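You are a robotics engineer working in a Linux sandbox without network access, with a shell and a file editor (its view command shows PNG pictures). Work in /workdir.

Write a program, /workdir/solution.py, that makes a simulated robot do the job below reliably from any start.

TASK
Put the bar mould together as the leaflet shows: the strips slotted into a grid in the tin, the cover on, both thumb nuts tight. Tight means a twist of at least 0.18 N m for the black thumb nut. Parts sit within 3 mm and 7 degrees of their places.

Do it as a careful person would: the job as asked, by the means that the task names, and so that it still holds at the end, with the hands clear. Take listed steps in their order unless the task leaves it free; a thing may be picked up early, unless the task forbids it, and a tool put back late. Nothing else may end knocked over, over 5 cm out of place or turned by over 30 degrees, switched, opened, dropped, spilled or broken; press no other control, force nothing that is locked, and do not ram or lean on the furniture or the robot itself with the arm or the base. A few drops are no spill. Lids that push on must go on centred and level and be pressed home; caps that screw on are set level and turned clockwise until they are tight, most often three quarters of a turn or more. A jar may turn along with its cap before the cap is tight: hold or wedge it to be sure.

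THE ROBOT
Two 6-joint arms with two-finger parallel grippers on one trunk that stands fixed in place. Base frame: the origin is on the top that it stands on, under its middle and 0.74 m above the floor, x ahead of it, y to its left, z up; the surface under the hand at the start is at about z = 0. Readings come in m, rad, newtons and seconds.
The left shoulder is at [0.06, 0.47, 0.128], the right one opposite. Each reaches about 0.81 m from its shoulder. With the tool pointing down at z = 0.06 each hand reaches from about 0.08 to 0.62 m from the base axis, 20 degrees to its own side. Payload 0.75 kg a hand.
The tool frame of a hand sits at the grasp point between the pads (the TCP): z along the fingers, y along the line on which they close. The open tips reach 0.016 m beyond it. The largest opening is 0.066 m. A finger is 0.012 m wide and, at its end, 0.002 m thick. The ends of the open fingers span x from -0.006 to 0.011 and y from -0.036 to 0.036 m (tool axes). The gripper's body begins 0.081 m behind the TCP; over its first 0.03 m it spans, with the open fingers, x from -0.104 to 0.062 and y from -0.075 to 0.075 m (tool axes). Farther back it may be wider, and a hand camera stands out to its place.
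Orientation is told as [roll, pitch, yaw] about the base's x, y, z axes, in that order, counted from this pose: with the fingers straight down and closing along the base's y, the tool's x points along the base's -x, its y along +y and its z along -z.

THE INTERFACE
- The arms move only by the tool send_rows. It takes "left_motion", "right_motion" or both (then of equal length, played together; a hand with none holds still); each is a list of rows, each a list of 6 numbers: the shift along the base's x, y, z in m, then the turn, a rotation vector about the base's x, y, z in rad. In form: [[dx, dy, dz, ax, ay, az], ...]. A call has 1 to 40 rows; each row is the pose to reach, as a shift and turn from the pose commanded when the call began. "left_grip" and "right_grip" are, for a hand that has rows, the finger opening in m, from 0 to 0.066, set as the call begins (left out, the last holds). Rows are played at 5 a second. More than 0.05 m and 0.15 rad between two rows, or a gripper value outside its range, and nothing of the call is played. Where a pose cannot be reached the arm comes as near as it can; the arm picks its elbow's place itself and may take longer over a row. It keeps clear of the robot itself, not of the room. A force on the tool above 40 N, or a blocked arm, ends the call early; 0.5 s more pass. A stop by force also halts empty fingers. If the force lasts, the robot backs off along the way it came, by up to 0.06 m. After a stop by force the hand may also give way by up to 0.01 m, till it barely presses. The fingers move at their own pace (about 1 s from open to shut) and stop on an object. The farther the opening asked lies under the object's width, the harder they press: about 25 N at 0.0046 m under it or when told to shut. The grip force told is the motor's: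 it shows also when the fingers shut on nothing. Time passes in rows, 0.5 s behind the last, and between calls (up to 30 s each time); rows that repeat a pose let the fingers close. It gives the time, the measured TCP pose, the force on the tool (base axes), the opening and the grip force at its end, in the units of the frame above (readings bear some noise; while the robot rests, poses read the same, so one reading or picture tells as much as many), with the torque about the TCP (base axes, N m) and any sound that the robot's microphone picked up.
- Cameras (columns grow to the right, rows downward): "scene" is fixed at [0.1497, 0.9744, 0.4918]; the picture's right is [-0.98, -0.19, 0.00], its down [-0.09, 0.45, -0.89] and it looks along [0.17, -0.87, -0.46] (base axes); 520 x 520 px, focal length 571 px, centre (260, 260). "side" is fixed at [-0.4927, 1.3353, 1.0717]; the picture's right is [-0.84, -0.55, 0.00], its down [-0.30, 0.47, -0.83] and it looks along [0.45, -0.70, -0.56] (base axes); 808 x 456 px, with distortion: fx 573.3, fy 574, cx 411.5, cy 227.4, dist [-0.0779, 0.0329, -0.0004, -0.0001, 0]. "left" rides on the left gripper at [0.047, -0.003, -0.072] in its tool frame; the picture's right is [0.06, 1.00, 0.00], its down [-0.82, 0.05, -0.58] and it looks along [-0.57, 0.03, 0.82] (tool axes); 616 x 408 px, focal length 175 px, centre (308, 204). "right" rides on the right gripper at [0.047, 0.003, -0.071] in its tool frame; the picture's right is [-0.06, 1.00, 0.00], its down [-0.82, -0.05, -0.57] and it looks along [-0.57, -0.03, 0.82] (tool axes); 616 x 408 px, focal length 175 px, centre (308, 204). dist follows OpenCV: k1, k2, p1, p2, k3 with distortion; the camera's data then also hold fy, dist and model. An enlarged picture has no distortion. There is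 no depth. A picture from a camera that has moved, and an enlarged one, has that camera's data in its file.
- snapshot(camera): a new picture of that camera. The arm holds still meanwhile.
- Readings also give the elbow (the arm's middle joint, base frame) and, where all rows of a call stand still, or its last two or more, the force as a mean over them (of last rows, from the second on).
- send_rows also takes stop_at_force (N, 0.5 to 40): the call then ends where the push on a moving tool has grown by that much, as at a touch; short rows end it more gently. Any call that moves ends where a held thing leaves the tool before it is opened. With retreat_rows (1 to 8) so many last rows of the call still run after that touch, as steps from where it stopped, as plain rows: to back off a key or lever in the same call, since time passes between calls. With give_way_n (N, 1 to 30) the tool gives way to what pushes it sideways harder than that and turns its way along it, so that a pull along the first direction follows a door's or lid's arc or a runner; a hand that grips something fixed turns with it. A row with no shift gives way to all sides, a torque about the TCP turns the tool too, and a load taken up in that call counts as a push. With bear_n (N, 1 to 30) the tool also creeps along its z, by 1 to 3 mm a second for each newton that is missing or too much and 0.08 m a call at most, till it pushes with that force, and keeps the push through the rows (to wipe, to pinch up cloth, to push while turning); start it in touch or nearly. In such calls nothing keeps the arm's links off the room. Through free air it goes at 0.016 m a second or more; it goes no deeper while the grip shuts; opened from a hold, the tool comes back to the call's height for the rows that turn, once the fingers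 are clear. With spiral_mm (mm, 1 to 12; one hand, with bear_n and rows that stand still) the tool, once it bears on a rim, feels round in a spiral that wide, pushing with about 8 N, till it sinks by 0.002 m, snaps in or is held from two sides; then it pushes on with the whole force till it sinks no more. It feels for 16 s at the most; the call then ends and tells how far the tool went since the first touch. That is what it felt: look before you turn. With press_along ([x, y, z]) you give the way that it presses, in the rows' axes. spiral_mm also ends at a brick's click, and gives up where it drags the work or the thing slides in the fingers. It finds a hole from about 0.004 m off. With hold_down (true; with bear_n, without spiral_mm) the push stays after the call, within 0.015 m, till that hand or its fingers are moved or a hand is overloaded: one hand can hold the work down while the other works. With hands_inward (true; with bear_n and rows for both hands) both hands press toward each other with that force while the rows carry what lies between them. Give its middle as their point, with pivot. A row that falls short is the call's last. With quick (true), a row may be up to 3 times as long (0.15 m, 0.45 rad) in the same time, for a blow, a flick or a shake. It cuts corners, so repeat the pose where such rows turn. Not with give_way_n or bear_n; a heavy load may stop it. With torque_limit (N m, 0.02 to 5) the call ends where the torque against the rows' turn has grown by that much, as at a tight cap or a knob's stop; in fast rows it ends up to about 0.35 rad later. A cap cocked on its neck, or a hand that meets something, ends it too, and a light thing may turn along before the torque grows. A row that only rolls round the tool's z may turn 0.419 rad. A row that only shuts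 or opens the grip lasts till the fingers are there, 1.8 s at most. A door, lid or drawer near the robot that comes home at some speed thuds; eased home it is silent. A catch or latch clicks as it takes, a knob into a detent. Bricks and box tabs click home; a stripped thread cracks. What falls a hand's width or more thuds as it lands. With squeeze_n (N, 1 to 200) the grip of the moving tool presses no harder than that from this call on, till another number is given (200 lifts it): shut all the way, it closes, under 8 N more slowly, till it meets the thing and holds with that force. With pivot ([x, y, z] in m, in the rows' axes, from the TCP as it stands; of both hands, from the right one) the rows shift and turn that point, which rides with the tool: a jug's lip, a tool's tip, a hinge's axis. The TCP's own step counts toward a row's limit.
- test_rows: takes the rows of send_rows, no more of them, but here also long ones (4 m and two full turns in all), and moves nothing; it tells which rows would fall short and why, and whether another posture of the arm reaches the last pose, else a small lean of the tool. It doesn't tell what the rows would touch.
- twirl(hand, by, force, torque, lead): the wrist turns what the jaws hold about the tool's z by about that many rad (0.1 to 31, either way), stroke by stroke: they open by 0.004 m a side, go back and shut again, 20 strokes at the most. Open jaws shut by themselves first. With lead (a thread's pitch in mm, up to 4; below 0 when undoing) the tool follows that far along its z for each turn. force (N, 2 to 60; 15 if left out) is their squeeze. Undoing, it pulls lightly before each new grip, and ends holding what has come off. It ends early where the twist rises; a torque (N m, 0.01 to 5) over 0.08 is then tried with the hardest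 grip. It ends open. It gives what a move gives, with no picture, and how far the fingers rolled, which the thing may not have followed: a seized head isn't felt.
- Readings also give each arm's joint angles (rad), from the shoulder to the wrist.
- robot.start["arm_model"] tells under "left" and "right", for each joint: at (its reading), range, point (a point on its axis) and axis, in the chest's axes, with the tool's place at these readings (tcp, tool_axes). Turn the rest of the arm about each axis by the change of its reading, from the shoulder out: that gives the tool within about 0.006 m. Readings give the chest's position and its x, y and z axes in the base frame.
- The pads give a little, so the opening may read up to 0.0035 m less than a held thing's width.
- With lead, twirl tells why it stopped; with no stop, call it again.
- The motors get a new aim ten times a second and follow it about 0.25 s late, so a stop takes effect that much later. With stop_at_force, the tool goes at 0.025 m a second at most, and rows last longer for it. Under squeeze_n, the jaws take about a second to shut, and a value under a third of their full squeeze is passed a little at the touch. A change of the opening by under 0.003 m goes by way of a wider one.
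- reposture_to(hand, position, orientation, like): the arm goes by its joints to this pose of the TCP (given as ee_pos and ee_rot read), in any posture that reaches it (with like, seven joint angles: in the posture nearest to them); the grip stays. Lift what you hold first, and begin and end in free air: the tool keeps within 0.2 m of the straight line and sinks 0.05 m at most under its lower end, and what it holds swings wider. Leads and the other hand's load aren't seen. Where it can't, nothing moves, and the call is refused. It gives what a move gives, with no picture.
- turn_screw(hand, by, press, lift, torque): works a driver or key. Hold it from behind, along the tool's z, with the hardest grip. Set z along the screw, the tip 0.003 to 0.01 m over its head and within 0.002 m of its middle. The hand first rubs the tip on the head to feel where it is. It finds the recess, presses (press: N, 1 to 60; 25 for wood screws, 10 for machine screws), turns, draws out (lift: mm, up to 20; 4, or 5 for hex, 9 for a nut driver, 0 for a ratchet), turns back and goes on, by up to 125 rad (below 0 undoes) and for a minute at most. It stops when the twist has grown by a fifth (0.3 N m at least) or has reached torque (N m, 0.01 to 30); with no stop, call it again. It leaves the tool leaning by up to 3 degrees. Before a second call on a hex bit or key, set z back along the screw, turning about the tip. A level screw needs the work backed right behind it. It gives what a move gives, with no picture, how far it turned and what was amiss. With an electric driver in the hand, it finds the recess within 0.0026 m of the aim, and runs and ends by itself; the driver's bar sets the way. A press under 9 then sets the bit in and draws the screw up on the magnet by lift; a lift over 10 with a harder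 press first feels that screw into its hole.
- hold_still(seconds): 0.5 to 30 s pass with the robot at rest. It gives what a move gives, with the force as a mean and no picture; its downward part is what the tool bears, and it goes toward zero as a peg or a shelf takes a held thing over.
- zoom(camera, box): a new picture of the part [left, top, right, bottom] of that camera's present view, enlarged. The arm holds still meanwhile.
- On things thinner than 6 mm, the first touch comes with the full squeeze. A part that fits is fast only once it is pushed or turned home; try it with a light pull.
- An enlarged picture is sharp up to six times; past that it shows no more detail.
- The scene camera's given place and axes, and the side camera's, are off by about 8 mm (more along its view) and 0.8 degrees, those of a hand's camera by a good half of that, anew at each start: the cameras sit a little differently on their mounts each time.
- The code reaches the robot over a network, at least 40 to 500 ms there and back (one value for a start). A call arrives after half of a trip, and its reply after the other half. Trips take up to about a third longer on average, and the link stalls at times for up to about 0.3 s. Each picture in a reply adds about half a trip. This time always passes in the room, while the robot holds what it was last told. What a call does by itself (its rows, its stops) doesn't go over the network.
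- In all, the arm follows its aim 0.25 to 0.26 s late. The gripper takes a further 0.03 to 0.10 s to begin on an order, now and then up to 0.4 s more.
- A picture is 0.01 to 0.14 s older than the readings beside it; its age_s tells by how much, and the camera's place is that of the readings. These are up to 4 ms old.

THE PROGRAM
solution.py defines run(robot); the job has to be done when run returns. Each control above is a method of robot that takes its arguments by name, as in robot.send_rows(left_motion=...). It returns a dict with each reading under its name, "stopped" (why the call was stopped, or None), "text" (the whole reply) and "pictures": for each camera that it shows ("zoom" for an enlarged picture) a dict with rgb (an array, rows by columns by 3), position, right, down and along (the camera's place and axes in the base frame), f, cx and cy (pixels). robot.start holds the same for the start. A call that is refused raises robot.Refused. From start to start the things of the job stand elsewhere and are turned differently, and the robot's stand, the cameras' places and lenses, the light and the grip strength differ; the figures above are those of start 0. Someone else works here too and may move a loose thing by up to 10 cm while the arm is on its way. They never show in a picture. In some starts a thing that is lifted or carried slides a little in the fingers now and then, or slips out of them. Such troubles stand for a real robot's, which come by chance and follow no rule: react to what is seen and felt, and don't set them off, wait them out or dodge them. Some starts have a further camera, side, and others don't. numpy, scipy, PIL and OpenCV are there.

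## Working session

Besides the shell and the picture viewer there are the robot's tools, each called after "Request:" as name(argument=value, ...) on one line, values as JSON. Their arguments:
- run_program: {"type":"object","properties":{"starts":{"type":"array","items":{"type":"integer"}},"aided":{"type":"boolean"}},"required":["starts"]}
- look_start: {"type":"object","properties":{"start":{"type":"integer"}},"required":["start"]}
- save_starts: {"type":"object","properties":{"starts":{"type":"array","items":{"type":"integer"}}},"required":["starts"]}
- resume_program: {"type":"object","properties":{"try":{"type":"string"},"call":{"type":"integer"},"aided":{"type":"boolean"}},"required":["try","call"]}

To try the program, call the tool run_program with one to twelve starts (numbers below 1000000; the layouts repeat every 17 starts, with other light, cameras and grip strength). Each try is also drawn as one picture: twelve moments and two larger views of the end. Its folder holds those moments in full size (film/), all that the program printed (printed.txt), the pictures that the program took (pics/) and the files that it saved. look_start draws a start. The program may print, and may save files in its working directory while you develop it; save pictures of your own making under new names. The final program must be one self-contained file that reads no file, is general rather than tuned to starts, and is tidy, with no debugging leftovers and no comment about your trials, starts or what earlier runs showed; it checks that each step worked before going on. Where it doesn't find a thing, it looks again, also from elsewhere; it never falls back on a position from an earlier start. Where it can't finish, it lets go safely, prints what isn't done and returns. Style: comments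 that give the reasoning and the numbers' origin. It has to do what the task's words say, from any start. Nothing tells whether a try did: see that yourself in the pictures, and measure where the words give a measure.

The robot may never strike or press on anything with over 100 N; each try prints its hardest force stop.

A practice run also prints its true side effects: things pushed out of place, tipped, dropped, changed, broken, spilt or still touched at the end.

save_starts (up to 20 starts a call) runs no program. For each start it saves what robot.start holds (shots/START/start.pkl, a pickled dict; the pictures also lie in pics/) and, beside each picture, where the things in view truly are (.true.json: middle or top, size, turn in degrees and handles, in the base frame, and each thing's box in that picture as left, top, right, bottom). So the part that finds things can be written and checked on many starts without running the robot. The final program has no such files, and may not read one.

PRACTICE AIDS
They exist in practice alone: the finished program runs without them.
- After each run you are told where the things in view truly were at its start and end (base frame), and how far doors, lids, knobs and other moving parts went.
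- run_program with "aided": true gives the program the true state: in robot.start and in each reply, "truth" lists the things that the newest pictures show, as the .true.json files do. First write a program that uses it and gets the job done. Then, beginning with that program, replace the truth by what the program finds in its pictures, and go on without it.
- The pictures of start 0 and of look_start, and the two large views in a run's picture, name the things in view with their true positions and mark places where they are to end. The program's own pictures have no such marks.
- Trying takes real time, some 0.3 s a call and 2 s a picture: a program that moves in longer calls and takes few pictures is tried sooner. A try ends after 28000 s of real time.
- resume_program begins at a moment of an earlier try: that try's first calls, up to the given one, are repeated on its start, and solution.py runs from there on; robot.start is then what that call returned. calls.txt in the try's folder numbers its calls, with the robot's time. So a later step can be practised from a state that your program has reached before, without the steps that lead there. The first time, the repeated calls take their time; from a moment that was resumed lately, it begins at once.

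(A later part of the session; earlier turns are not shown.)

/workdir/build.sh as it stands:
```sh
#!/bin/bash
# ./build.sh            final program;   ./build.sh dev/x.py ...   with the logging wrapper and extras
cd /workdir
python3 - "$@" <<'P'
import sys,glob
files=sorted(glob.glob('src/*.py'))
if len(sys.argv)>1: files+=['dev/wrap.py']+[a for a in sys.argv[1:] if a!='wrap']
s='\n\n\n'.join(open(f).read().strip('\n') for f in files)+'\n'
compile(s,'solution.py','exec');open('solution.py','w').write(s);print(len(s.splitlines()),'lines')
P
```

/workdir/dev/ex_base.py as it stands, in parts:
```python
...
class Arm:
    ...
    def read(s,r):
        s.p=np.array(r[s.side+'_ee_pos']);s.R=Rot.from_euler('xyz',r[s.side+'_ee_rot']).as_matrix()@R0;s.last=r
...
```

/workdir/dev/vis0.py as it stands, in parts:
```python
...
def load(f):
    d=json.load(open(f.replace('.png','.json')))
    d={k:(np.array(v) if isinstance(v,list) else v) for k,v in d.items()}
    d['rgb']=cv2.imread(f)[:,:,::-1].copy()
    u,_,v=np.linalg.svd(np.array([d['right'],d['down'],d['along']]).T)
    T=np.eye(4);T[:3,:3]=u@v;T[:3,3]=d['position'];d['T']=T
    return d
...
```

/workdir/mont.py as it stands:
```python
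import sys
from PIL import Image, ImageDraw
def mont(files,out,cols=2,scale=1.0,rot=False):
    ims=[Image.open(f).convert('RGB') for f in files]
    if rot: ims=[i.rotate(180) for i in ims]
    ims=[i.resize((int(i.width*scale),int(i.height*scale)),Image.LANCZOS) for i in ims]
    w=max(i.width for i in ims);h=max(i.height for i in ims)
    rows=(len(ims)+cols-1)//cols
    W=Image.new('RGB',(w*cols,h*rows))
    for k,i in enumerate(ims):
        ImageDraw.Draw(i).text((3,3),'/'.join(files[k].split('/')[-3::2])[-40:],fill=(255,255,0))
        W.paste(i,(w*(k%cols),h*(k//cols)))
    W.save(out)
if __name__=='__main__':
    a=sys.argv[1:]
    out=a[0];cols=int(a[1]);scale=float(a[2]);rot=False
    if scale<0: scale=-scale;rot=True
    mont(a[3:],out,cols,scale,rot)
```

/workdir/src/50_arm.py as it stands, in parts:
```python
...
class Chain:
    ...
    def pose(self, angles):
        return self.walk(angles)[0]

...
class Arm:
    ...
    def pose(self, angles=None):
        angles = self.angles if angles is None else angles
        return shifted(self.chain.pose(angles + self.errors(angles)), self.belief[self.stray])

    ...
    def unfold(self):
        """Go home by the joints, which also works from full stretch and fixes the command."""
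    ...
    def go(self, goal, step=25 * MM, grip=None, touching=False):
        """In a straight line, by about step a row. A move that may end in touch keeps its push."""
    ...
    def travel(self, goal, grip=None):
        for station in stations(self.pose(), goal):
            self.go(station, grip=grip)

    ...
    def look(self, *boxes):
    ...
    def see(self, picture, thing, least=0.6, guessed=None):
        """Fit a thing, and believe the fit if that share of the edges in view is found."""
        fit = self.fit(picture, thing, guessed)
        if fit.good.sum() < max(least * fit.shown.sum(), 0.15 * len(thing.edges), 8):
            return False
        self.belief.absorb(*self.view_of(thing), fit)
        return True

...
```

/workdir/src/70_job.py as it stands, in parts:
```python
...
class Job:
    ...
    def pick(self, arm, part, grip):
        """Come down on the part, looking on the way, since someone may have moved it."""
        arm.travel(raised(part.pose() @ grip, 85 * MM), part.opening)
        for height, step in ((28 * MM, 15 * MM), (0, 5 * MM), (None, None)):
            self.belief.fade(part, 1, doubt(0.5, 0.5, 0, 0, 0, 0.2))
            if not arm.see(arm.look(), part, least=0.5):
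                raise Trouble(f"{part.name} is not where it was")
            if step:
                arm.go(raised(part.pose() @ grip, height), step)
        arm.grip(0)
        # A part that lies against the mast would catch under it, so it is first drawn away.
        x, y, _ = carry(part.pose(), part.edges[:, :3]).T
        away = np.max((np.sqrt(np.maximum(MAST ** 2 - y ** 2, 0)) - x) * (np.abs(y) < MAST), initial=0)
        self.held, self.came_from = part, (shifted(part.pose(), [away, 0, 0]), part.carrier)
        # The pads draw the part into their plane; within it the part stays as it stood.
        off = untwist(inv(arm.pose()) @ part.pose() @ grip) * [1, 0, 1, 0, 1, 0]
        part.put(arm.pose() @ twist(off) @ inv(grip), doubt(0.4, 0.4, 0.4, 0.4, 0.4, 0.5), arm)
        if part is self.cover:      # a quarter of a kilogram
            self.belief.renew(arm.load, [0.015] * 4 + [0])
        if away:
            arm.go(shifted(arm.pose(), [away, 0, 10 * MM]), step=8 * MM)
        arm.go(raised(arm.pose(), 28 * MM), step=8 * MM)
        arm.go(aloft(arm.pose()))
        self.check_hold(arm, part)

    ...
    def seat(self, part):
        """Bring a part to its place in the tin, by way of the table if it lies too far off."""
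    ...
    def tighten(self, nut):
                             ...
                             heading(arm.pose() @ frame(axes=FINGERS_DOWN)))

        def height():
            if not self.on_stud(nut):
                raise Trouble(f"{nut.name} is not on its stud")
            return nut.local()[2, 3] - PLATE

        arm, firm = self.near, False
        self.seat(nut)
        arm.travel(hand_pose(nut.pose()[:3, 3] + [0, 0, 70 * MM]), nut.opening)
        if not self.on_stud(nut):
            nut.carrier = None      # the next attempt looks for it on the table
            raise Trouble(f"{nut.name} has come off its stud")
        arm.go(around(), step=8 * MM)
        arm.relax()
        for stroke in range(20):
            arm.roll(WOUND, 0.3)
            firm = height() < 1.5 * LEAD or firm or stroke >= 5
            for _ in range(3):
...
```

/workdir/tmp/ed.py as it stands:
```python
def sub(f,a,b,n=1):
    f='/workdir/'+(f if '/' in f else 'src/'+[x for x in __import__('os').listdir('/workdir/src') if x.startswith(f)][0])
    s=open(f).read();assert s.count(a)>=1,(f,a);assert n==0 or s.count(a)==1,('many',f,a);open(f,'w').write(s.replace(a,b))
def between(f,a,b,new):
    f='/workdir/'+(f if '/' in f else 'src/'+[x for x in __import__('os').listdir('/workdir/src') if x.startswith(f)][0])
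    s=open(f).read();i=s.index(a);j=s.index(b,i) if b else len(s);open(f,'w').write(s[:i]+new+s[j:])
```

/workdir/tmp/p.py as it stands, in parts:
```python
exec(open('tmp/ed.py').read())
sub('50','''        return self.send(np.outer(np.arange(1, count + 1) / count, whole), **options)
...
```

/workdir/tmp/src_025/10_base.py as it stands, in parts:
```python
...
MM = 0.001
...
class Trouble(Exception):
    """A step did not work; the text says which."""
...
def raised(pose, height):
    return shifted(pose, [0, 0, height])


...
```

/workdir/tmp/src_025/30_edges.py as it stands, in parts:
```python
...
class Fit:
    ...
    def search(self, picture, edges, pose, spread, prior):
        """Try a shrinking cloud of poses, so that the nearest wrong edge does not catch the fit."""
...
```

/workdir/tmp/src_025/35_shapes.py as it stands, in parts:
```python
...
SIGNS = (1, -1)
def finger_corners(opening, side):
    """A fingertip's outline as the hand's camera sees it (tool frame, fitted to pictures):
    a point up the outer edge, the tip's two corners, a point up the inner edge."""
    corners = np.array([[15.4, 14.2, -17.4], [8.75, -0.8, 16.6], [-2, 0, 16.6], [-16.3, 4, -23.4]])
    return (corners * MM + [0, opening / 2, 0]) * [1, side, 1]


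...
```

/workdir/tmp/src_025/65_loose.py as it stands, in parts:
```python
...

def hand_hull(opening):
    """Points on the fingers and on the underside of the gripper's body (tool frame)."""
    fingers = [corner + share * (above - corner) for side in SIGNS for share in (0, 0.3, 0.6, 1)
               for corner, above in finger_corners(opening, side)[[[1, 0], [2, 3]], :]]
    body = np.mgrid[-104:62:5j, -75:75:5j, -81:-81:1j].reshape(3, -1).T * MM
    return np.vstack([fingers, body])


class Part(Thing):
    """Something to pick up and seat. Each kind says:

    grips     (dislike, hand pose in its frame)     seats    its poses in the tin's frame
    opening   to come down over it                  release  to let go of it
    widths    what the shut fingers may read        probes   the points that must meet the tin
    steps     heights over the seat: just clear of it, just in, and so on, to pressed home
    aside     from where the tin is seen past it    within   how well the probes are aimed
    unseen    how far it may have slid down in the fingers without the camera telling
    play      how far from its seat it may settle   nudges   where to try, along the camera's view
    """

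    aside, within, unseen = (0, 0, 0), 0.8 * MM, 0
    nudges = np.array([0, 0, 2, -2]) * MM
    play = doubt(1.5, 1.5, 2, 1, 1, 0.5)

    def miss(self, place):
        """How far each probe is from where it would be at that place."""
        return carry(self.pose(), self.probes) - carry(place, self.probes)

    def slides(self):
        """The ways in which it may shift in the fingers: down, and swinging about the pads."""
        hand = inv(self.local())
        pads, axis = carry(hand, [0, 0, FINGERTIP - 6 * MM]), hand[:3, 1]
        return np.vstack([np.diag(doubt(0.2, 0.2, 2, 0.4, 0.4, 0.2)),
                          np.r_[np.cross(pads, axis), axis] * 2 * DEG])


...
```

```bash
cd /workdir && python3 mont.py tmp/m.png 3 0.7 runs/027_start225/ov0348.jpg runs/027_start225/ov0350.jpg runs/027_start225/ov0388.jpg runs/027_start306/ov0536.jpg runs/027_start306/ov0543.jpg runs/027_start306/ov0546.jpg; python3 - <<'P'
import pickle,numpy as np
np.set_printoptions(precision=3,suppress=True,linewidth=200)
L=pickle.load(open('/workdir/runs/027_start306/log.pkl','rb'))
for i in range(533,544):
    n,kw,d=L[i]
    print(i,n,d.get('left_joint angles'),d.get('left_ee_pos'),d.get('left_force'),np.array(kw.get('left_motion',[[0]]))[-1],[(t['centre'],t['yaw'],t['tilt']) for t in d.get('truth',[]) if 'thumb' in t['name'] and t['centre'][1]<0.2])
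P
```

```text
533 send_rows [0.89, 0.59, 0.0, 1.234, 0.045, 1.344, 0.883] [0.3687, 0.0743, 0.0697] [2.8, -4.0, 3.0] [-0.001  0.001 -0.058  0.01  -0.01   0.006] [([0.366, 0.071, 0.058], 36.0, 0)]
534 send_rows [0.89, 0.59, 0.0, 1.234, 0.045, 1.346, 0.883] [0.3685, 0.0746, 0.0696] [-4.2, 4.9, 0.3] [ 0.001 -0.001  0.002 -0.005 -0.001  0.   ] [([0.366, 0.071, 0.058], 36.0, 0)]
535 send_rows [0.899, 0.59, 0.0, 1.25, 0.026, 1.316, 2.806] [0.3686, 0.0732, 0.0648] [3.8, -4.3, -1.1] [-0.    -0.    -0.     0.043  0.022  1.916] [([0.366, 0.071, 0.058], 36.0, 0)]
536 zoom None None None [0] [([0.366, 0.071, 0.058], 36.0, 0)]
537 send_rows [0.894, 0.581, 0.0, 1.25, 0.037, 1.34, 2.801] [0.3666, 0.077, 0.0691] [2.1, -3.6, -4.9] [-0.001  0.003  0.013 -0.009  0.014 -0.001] [([0.366, 0.071, 0.058], 36.0, 0)]
538 send_rows [0.894, 0.581, 0.0, 1.25, 0.038, 1.344, 2.801] [0.366, 0.0769, 0.0695] [-3.2, 3.9, -3.0] [-0.001  0.001 -0.007  0.012  0.006 -0.   ] [([0.366, 0.071, 0.058], 36.0, 0)]
539 send_rows [0.894, 0.581, 0.0, 1.248, 0.037, 1.344, 2.8] [0.3667, 0.0772, 0.0699] [-3.4, 3.6, 0.1] [0. 0. 0. 0. 0. 0.] [([0.366, 0.071, 0.059], 36.0, 0)]
540 send_rows [0.899, 0.572, 0.0, 1.239, 0.028, 1.347, -2.784] [0.3673, 0.0748, 0.0767] [7.1, -9.8, 7.4] [-0.    -0.    -0.001 -0.237 -0.051 -5.595] [([0.367, 0.069, 0.066], 75.0, 1)]
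541 send_rows [0.901, 0.571, 0.0, 1.241, 0.024, 1.346, -2.784] [0.3674, 0.0748, 0.0768] [2.4, -3.3, 1.3] [0. 0. 0. 0. 0. 0.] [([0.346, 0.059, 0.011], 1.0, 30)]
542 send_rows [0.89, 0.586, 0.0, 1.251, 0.04, 1.342, 2.78] [0.367, 0.0786, 0.0664] [7.5, -7.4, -2.0] [-0.    -0.    -0.     0.236  0.051  5.579] [([0.34, 0.059, 0.008], 7.0, 0)]
543 zoom None None None [0] [([0.34, 0.059, 0.008], 7.0, 0)]
```

View /workdir/tmp/m.png

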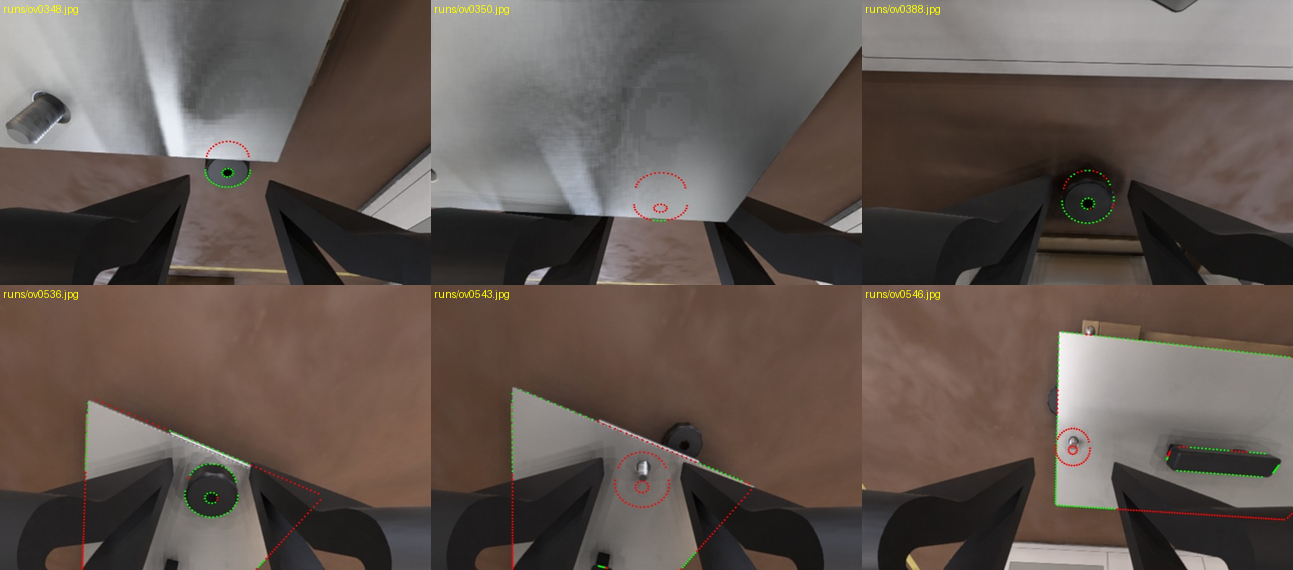

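```bash
cd /workdir && cat > tmp/rollstat.py <<'P'
import sys,glob,re
for d in sorted(sum([glob.glob('/workdir/runs/%s_start*'%r) for r in sys.argv[1:]],[])):
    out=[];stops=0
    for l in open(d+'/trace.txt'):
        if 'STOPPED' in l: stops+=1
        if '>>> tighten' in l: out.append(['(stops %d)'%stops])
        m=re.search(r"roll \((-?2\.8), .*moved \[([^\]]*)\]",l)
        if m and out and len(out[-1])<8: out[-1].append('%5.1f'%float(m.group(2).split()[2]))
    print(d[-12:],' | '.join(' '.join(o) for o in out))
P
python3 tmp/rollstat.py 025 027
```

```text
025_start210 (stops 0)  -0.9  -0.5   0.1  -0.4   0.0  -0.3  -0.0 | (stops 1)  -5.8   0.0  -7.2  -0.5  -8.0  -0.2   1.3
025_start213 
025_start216 (stops 0)   0.3  -0.4   0.1  -0.5   0.1  -0.7   0.1 | (stops 1)   1.7   5.1   4.7   5.0   3.0   2.2   2.9
025_start220 
025_start221 (stops 0)   0.0  -0.5   0.0  -0.2   0.2  -0.8  -0.1 | (stops 1)   3.1   3.5  -0.8   0.6  -1.9   0.4  -1.6
025_start222 (stops 0)  -0.3  -0.2  -0.1  -0.7  -0.1  -0.9  -0.3 | (stops 1)   2.9   4.4  -2.3  -0.8  -4.7  -0.7  -2.8
025_start223 (stops 0)  -0.2  -0.7   0.1  -0.1   0.0  -0.5  -0.1 | (stops 1)  -0.4 | (stops 2)  -0.1 | (stops 3)  -6.6  -0.5  -8.7  -1.0  -6.3  -0.4  -8.9
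025_start224 (stops 0)  -0.1  -0.5  -0.0  -0.3  -0.1  -0.5  -0.0 | (stops 1)   2.8   7.6   1.7   1.4   2.7   0.5   2.5
025_start225 
025_start226 (stops 0)  -0.2  -0.5  -0.1  -1.0   0.1  -1.1  -0.1 | (stops 1)   2.7   3.4   4.3  -0.5   0.6  -0.8  -0.3
025_start228 (stops 0)   0.3  -0.3   0.3  -0.9   0.3  -0.0  -0.3 | (stops 2)  -2.9   0.1  -1.6  -1.2  -7.6  -0.9  -5.3
025_start229 (stops 1)  -0.2  -0.3  -0.1  -0.8   0.0   0.3   0.2 | (stops 2)  -7.7  -0.8  -2.5   1.0  -2.3   0.9  -1.4
s/027_start1 (stops 1)  -0.3  -0.5  -0.3  -0.2  -0.0  -0.7  -0.2 | (stops 2)  -4.5  -0.0  -2.1   0.6  -2.1  -0.8  -1.3
027_start104 (stops 0)  -0.1  -0.7  -0.0  -0.4   0.0  -0.6   0.0 | (stops 1)   2.0   6.3   0.6  -3.6   3.8  -1.0   1.3
027_start213 (stops 0)  -0.7  -0.3  -0.1  -0.8  -0.1  -1.1  -0.1 | (stops 1)   3.3   6.8   0.3  -0.5   1.2  -0.9   1.3
027_start220 (stops 0)  -1.1  -0.2   0.3  -1.1  -0.0  -0.2  -0.1 | (stops 1)   3.0   3.5   3.2   6.2   2.8   2.5  -1.2
027_start225 
027_start301 (stops 0)   0.6  -0.4   0.3  -0.4  -0.3  -0.5   0.1 | (stops 1)   3.6   5.1   0.3  -0.9   2.8   6.2   0.9
027_start302 (stops 0)  -0.1  -0.3  -0.3  -0.4   0.0  -0.4  -0.0 | (stops 1)   4.1   4.8   0.9  -0.1  -0.2  -1.3   1.2
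027_start303 (stops 0)   0.1  -0.5   0.1  -0.6   0.2  -0.7   0.0 | (stops 1)   2.8   5.9   1.0  -0.8  -0.5  -0.9   0.6
027_start304 (stops 0)   0.1  -0.8   0.3  -0.4  -0.1  -1.0  -0.0 | (stops 1)   1.6   4.5   0.3   3.0   1.9  -0.9   0.5
027_start305 (stops 0)  -0.4  -0.0  -0.1  -0.1   0.0  -0.2  -0.1 | (stops 1)  -0.3   3.6   1.1   2.4   1.7  -1.2   0.8
027_start306 (stops 0)  -0.0  -0.8  -0.1  -0.9   0.0  -0.7  -0.0 | (stops 2)  -4.7   7.0 -10.5 | (stops 2) | (stops 2) | (stops 2) | (stops 2) | (stops 2)
027_start307 (stops 1)   0.6  -0.6   1.2  -1.1  -0.0  -1.0  -0.1 | (stops 2)   2.4   4.0  -1.5   0.3  -2.7   1.4  -1.2
```

```bash
cd /workdir && for f in runs/02[2-7]_start*/trace.txt; do grep -n -E "left the tool|not in the fingers" $f | grep TROUBLE | while IFS=: read n rest; do echo "$f $(echo $rest | cut -c1-70) <<< $(head -$n $f | grep -E '>>> (pick|lower)' | tail -1 | cut -c1-40) | $(head -$n $f | grep -E ' go ' | tail -1 | sed -E 's/ +/ /g' | cut -c1-40)"; done; done; W=190 ./t 027 1 'CHECKPOINT the_cover' 'CHECKPOINT thumb' 'see . the cover|TROUBLE|>>> [pl]|grip|TEXT| go .* w 0.0[01]' | head -70
```

```text
runs/022_start136/trace.txt #135 TROUBLE stopped in row 5 (left hand): the held thing left the too <<< #127 >>> pick strip 4 clock 189.8 | #132 go l [355.04 468.23 38.24] off [-0.
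runs/023_start209/trace.txt #24 TROUBLE stopped in row 1 (left hand): the held thing left the tool <<< #15 >>> pick strip 1 clock 32.0 | #23 go l [246.27 390.94 62.72] off [-0.6
runs/025_start224/trace.txt #346 TROUBLE the cover is not in the fingers <<< #337 >>> pick the cover clock 473.7 | #346 go l [ 99.42 1.38 125. ] off [ 0.51
runs/025_start229/trace.txt #290 TROUBLE stopped in row 10 (right hand): the held thing left the t <<< #289 >>> lower the cover clock 398.1 | #288 go r [256.01 -98.95 125. ] off [-0.
runs/027_start1/trace.txt #285 TROUBLE the cover is not in the fingers <<< #276 >>> pick the cover clock 452.3 | #285 go r [ 367.96 -119.74 125. ] off [ 
runs/027_start1/trace.txt #315 TROUBLE the cover is not in the fingers <<< #307 >>> lower the cover clock 514.6 | #315 go r [160.18 2.13 47.32] off [-0.09
runs/027_start1/trace.txt #316 TROUBLE stopped in row 1 (right hand): the held thing left the to <<< #307 >>> lower the cover clock 514.6 | #315 go r [160.18 2.13 47.32] off [-0.09
runs/027_start307/trace.txt #311 TROUBLE stopped in row 3 (left hand): the held thing left the too <<< #302 >>> pick the cover clock 469.7 | #310 go l [158.87 -5.98 56.71] off [-0.1
#259 go l [354.14 252.86 125.] off [-0.61 0.56 0.64 0.95 1.03 -0.36] F [0.6, 0.2, -6.1] w 0.0124
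#268 see r the cover OK 314/314 tw [-0.1 -0.2 -0.5 8.6 -3.7 16.4] st [-4.7 -2.4 -0.1 0.8 -0.1 27.9] TRUE-B [6.9 0.4 0.1] yaw 0.4 tilt 0/0.0
#268 >>> plan the cover clock 434.4
#274 >>> plan the cover clock 452.3
#276 >>> pick the cover clock 452.3
#278 see r the cover OK 200/200 tw [-0.4 -0.4 -0.7 0.9 -1.9 -1.3] st [-7.6 -4.1 -0. 0.6 0. 33.2] TRUE-B [3.8 -0.9 0.] yaw 0.1 tilt 0/0.0
#280 see r the cover OK 174/174 tw [-0.6 -0.3 0. -1.1 0.2 -0.1] st [-7.8 -4.1 -0.1 0.5 0.2 32.9] TRUE-B [3.7 -0.8 0.1] yaw 0.1 tilt 0/0.0
#282 see r the cover OK 120/120 tw [0.2 -0.1 -0.4 0.6 -2.8 -0.] st [-7.6 -4.3 -0.1 0.4 0.2 32.9] TRUE-B [3.8 -1. 0.1] yaw 0.1 tilt 0/0.0
#283 grip r 0 w 0.0155 24.1
#284 go r [369.28 -118.19 58.12] off [-1.32 -1.55 -8.82 -15.05 13.72 0.33] F [1.1, 1.9, -8.1] w 0.0155
#285 TEXT send_rows heard: thud
#285 go r [367.96 -119.74 125.] off [1.33 0.6 5.09 8.25 -6.66 -3.52] F [6.4, 6.5, -1.8] w 0.0037
#285 TROUBLE the cover is not in the fingers
#285 >>> let_go the cover clock 470.4
#286 grip r 0.04 w 0.0399 0.0
#289 see r the cover OK 311/311 tw [-0.4 -0.6 0.3 1.4 0.6 -30.7] st [-0.3 -0.6 0.1 0.3 0.2 -30.7] TRUE-B [4.6 -0.6 -0.1] yaw -0.2 tilt 0/0.0
#289 >>> plan the cover clock 477.8
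#295 >>> plan the cover clock 496.3
#297 >>> pick the cover clock 496.3
#299 see r the cover OK 199/199 tw [-0.3 -0.1 -0.6 1. 0.2 -0.2] st [-0.4 -0.8 -0.1 0.5 0.1 -30.8] TRUE-B [4.5 -0.7 0.1] yaw -0.2 tilt 0/0.0
#301 see r the cover OK 174/174 tw [-0.4 -0.5 0. -1.4 0.6 0.] st [-0.6 -1. -0.1 0.2 0.3 -31.] TRUE-B [4.3 -0.9 0.1] yaw -0.2 tilt 0/0.0
#303 see r the cover OK 119/120 tw [-0. 0.1 -0.2 0.4 -3.1 0.5] st [-0.6 -1. -0.1 0.2 0.1 -30.5] TRUE-B [4.3 -0.9 0.1] yaw -0.3 tilt 0/0.0
#304 grip r 0 w 0.0156 24.3
#305 go r [366.45 -121.88 55.71] off [-1.59 -2.03 -9.94 -18.41 15.88 0.22] F [1.4, 0.8, -8.0] w 0.0156
#306 go r [364.86 -123.91 125.] off [1. 0.38 1.29 -2.03 0.76 -2.42] F [1.1, 2.3, -7.2] w 0.0156
#307 see r the cover OK 102/102 HELD tw [0.1 -0.2 0.1 -12.8 -1.5 -3.1] st [0.1 -0.2 0.1 -12.2 -1.4 -3.2] TRUE-B [3.5 -1.3 0.3] yaw -0.1 tilt 1/1.6
#307 >>> lower the cover clock 514.6
#308 go r [160.17 2.12 125.] off [0.91 0.45 7.93 3.84 14.4 0.98] F [-2.0, -11.8, -4.1] w 0.0156
#309 go r [160.17 2.12 72.31] off [0.51 1.86 3.6 10.69 3.55 3.96] F [0.3, 0.7, 1.9] w 0.0156
#310 see r the cover OK 102/102 HELD tw [-0. 0. -0. 0.7 0.9 -0.9] st [0.1 -0.2 0. -11.5 -0.6 -4.] TRUE-B [5.8 -1.2 -0.1] yaw 0.6 tilt 1/0.7
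#311 go r [160.18 2.13 67.32] off [0.15 -0.06 -0.54 -0.03 0.63 2.53] F [0.7, 0.5, 1.9] w 0.0156
#312 go r [162.17 1.7 59.31] off [-0.96 -0.56 -0.79 -3.06 -5.93 -5.97] F [-0.1, 2.1, 0.8] w 0.0156
#313 go r [160.18 2.13 50.32] off [1.95 -0.72 -0.59 1.47 7.61 -3.27] F [0.1, 0.6, 1.6] w 0.0156
#314 go r [162.17 1.7 59.31] off [-1.17 -0.41 -4.27 -11.44 -4.13 5.53] F [-0.8, -0.4, -6.5] w 0.0156
#315 go r [160.18 2.13 47.32] off [-0.09 0.14 0.84 3.94 -3.24 4.71] F [-0.2, 2.3, 3.4] w 0.0002
#315 TROUBLE the cover is not in the fingers
#316 TROUBLE stopped in row 1 (right hand): the held thing left the tool; 
#317 go r [160.09 2.27 125.] off [0.99 4.11 7.08 12.46 -3.76 -0.11] F [0.1, 3.1, -4.8] w 0.0002
#317 >>> let_go the cover clock 533.5
#318 grip r 0.04 w 0.0402 0.0
#332 see l the cover OK 292/292 tw [-0.3 1.6 2.4 2.3 6.7 -25.7] st [0. 0.8 0.8 0.3 1.6 -25.1] TRUE-B [3.8 0.9 -0.8] yaw 0.4 tilt 0/0.1
#332 >>> plan the cover clock 564.9
#334 >>> pick the cover clock 564.9
#336 see l the cover OK 197/197 tw [-1.4 0.5 0.4 2.7 4. -1.7] st [-0.6 1.1 0.9 1.1 2.4 -25.8] TRUE-B [4.2 1.4 -0.9] yaw 0.5 tilt 0/0.2
#338 see l the cover OK 161/171 tw [-0.3 0.3 -0.3 2.7 0.4 -0.5] st [-0.8 1.3 0.8 1.6 2.5 -26.1] TRUE-B [4.4 1.7 -0.8] yaw 0.5 tilt 0/0.2
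#340 see l the cover OK 110/115 tw [-0.4 0. 0. 0.7 -3.7 -0.6] st [-1.3 1.3 0.8 1.7 2.3 -26.6] TRUE-B [4.4 2.1 -0.8] yaw 0.5 tilt 0/0.2
#341 grip l 0 w 0.0157 24.0
#342 go l [163. -3.61 56.37] off [-0.91 4.7 -12.4 30.57 6.73 -0.61] F [0.8, -2.7, -8.7] w 0.0157
#343 go l [162.09 1.1 125.] off [0.68 -0.96 0.43 -0.11 0.86 0.98] F [-0.5, -1.5, -7.9] w 0.0157
#344 see l the cover OK 90/100 HELD tw [-0.1 -0.3 -0.2 -14.1 7.6 2.2] st [-0.1 -0.3 -0.2 -13.7 7.6 1.9] TRUE-B [4.3 1. -0.8] yaw 0.2 tilt 1/1.1
#344 >>> lower the cover clock 581.1
#345 go l [302.91 212.86 125.] off [0.95 -1.39 7.04 -12.75 -3.91 -3.3] F [7.3, -8.7, -1.9] w 0.0157
#346 go l [302.91 212.86 113.33] off [-0.25 1.16 5.66 -11.35 -8.41 -2.89] F [2.4, -1.4, 1.7] w 0.0157
#347 see l the cover OK 77/99 HELD tw [0. 0.1 -0. 6.6 -0.1 -7.1] st [-0. -0.2 -0.3 -7.7 7.6 -4.2] TRUE-B [3.4 2.4 0.8] yaw 0.7 tilt 1/0.7
#348 go l [362.84 182.84 108.36] off [-1.64 0.7 -1.85 3.98 8.33 4.29] F [-7.8, 7.5, -3.5] w 0.0157
#349 go l [363.7 183.74 100.37] off [0.54 -0.29 0.08 1.06 -1.96 -4.73] F [0.6, -0.4, 1.5] w 0.0157
#350 go l [362.84 182.84 91.36] off [1.07 0.67 -1.09 -0.99 0.95 2.04] F [0.8, -0.8, 2.5] w 0.0157
#351 go l [363.7 183.74 100.37] off [-0.71 0.85 -4.1 6.52 7.61 -0.14] F [2.4, -1.7, -7.9] w 0.0157
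#352 go l [362.84 182.84 88.36] off [0.14 0.35 -0.09 1.42 3.39 3.07] F [0.4, -0.5, 1.9] w 0.0157
#353 see l the cover OK 96/99 HELD tw [0. -0.1 0.1 -0.8 1.1 1.5] st [-0. -0.3 -0.1 -8.4 8.7 -2.9] TRUE-B [3.1 2.1 0.4] yaw -0.1 tilt 0/0.1
#354 go l [362.78 182.8 79.61] off [-0.34 -0.22 0.01 1.8 -0.08 0.11] F [-0.2, 1.3, 2.3] w 0.0157
#355 go l [362.78 182.8 64.61] off [-0. -1.09 4.09 0.45 -0.94 -1.36] F [1.7, -1.1, 13.6] w 0.0157
#355 >>> let_go the cover the tin clock 599.2
#356 grip l 0.04 w 0.0395 0.1
#359 see l the cover OK 183/190 tw [-0.7 -0.1 0.5 3.7 1. 1.2] st [-0.6 -0.1 0.4 3.6 0.9 1.] TRUE-B [4. 2.2 0.6] yaw 0.1 tilt 0/0.2
```

```bash
cd /workdir && python3 - <<'P'
exec(open('tmp/ed.py').read())
between('65','def hand_hull','class Part','''def hand_hull(opening):
    """Points that should be free (tool frame): on the fingers, on the underside of the gripper's
    body, and on the camera's line of sight to the pads."""
    fingers = [corner + share * (above - corner) for side in SIGNS for share in (0, 0.3, 0.6, 1)
               for corner, above in finger_corners(opening, side)[[[1, 0], [2, 3]], :]]
    body = np.mgrid[-104:62:5j, -75:75:5j, -81:-81:1j].reshape(3, -1).T * MM
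    return np.vstack([fingers, body, np.linspace([12, 0, 5], [47, 0, -72], 8) * MM])


''')
sub('70','''            if not arm.see(arm.look(), part, least=0.5):
                raise Trouble(f"{part.name} is not where it was")
            if step:
                arm.go(raised(part.pose() @ grip, height), step)
''','''            # From low down the mould may hide a nut; the fingers will tell whether it is there.
            if not arm.see(arm.look(), part, least=0.5) and (step or not isinstance(part, Nut)):
                raise Trouble(f"{part.name} is not where it was")
            if step:
                arm.go(raised(part.pose() @ grip, height), step)
''')
sub('70','''        self.seat(nut)
        arm.travel(''','''        self.seat(nut)
        arm.unfold()    # an earlier stop has left the command known to half a degree only
        arm.travel(''')
P
./build.sh wrap
```

```text
1578 lines
```

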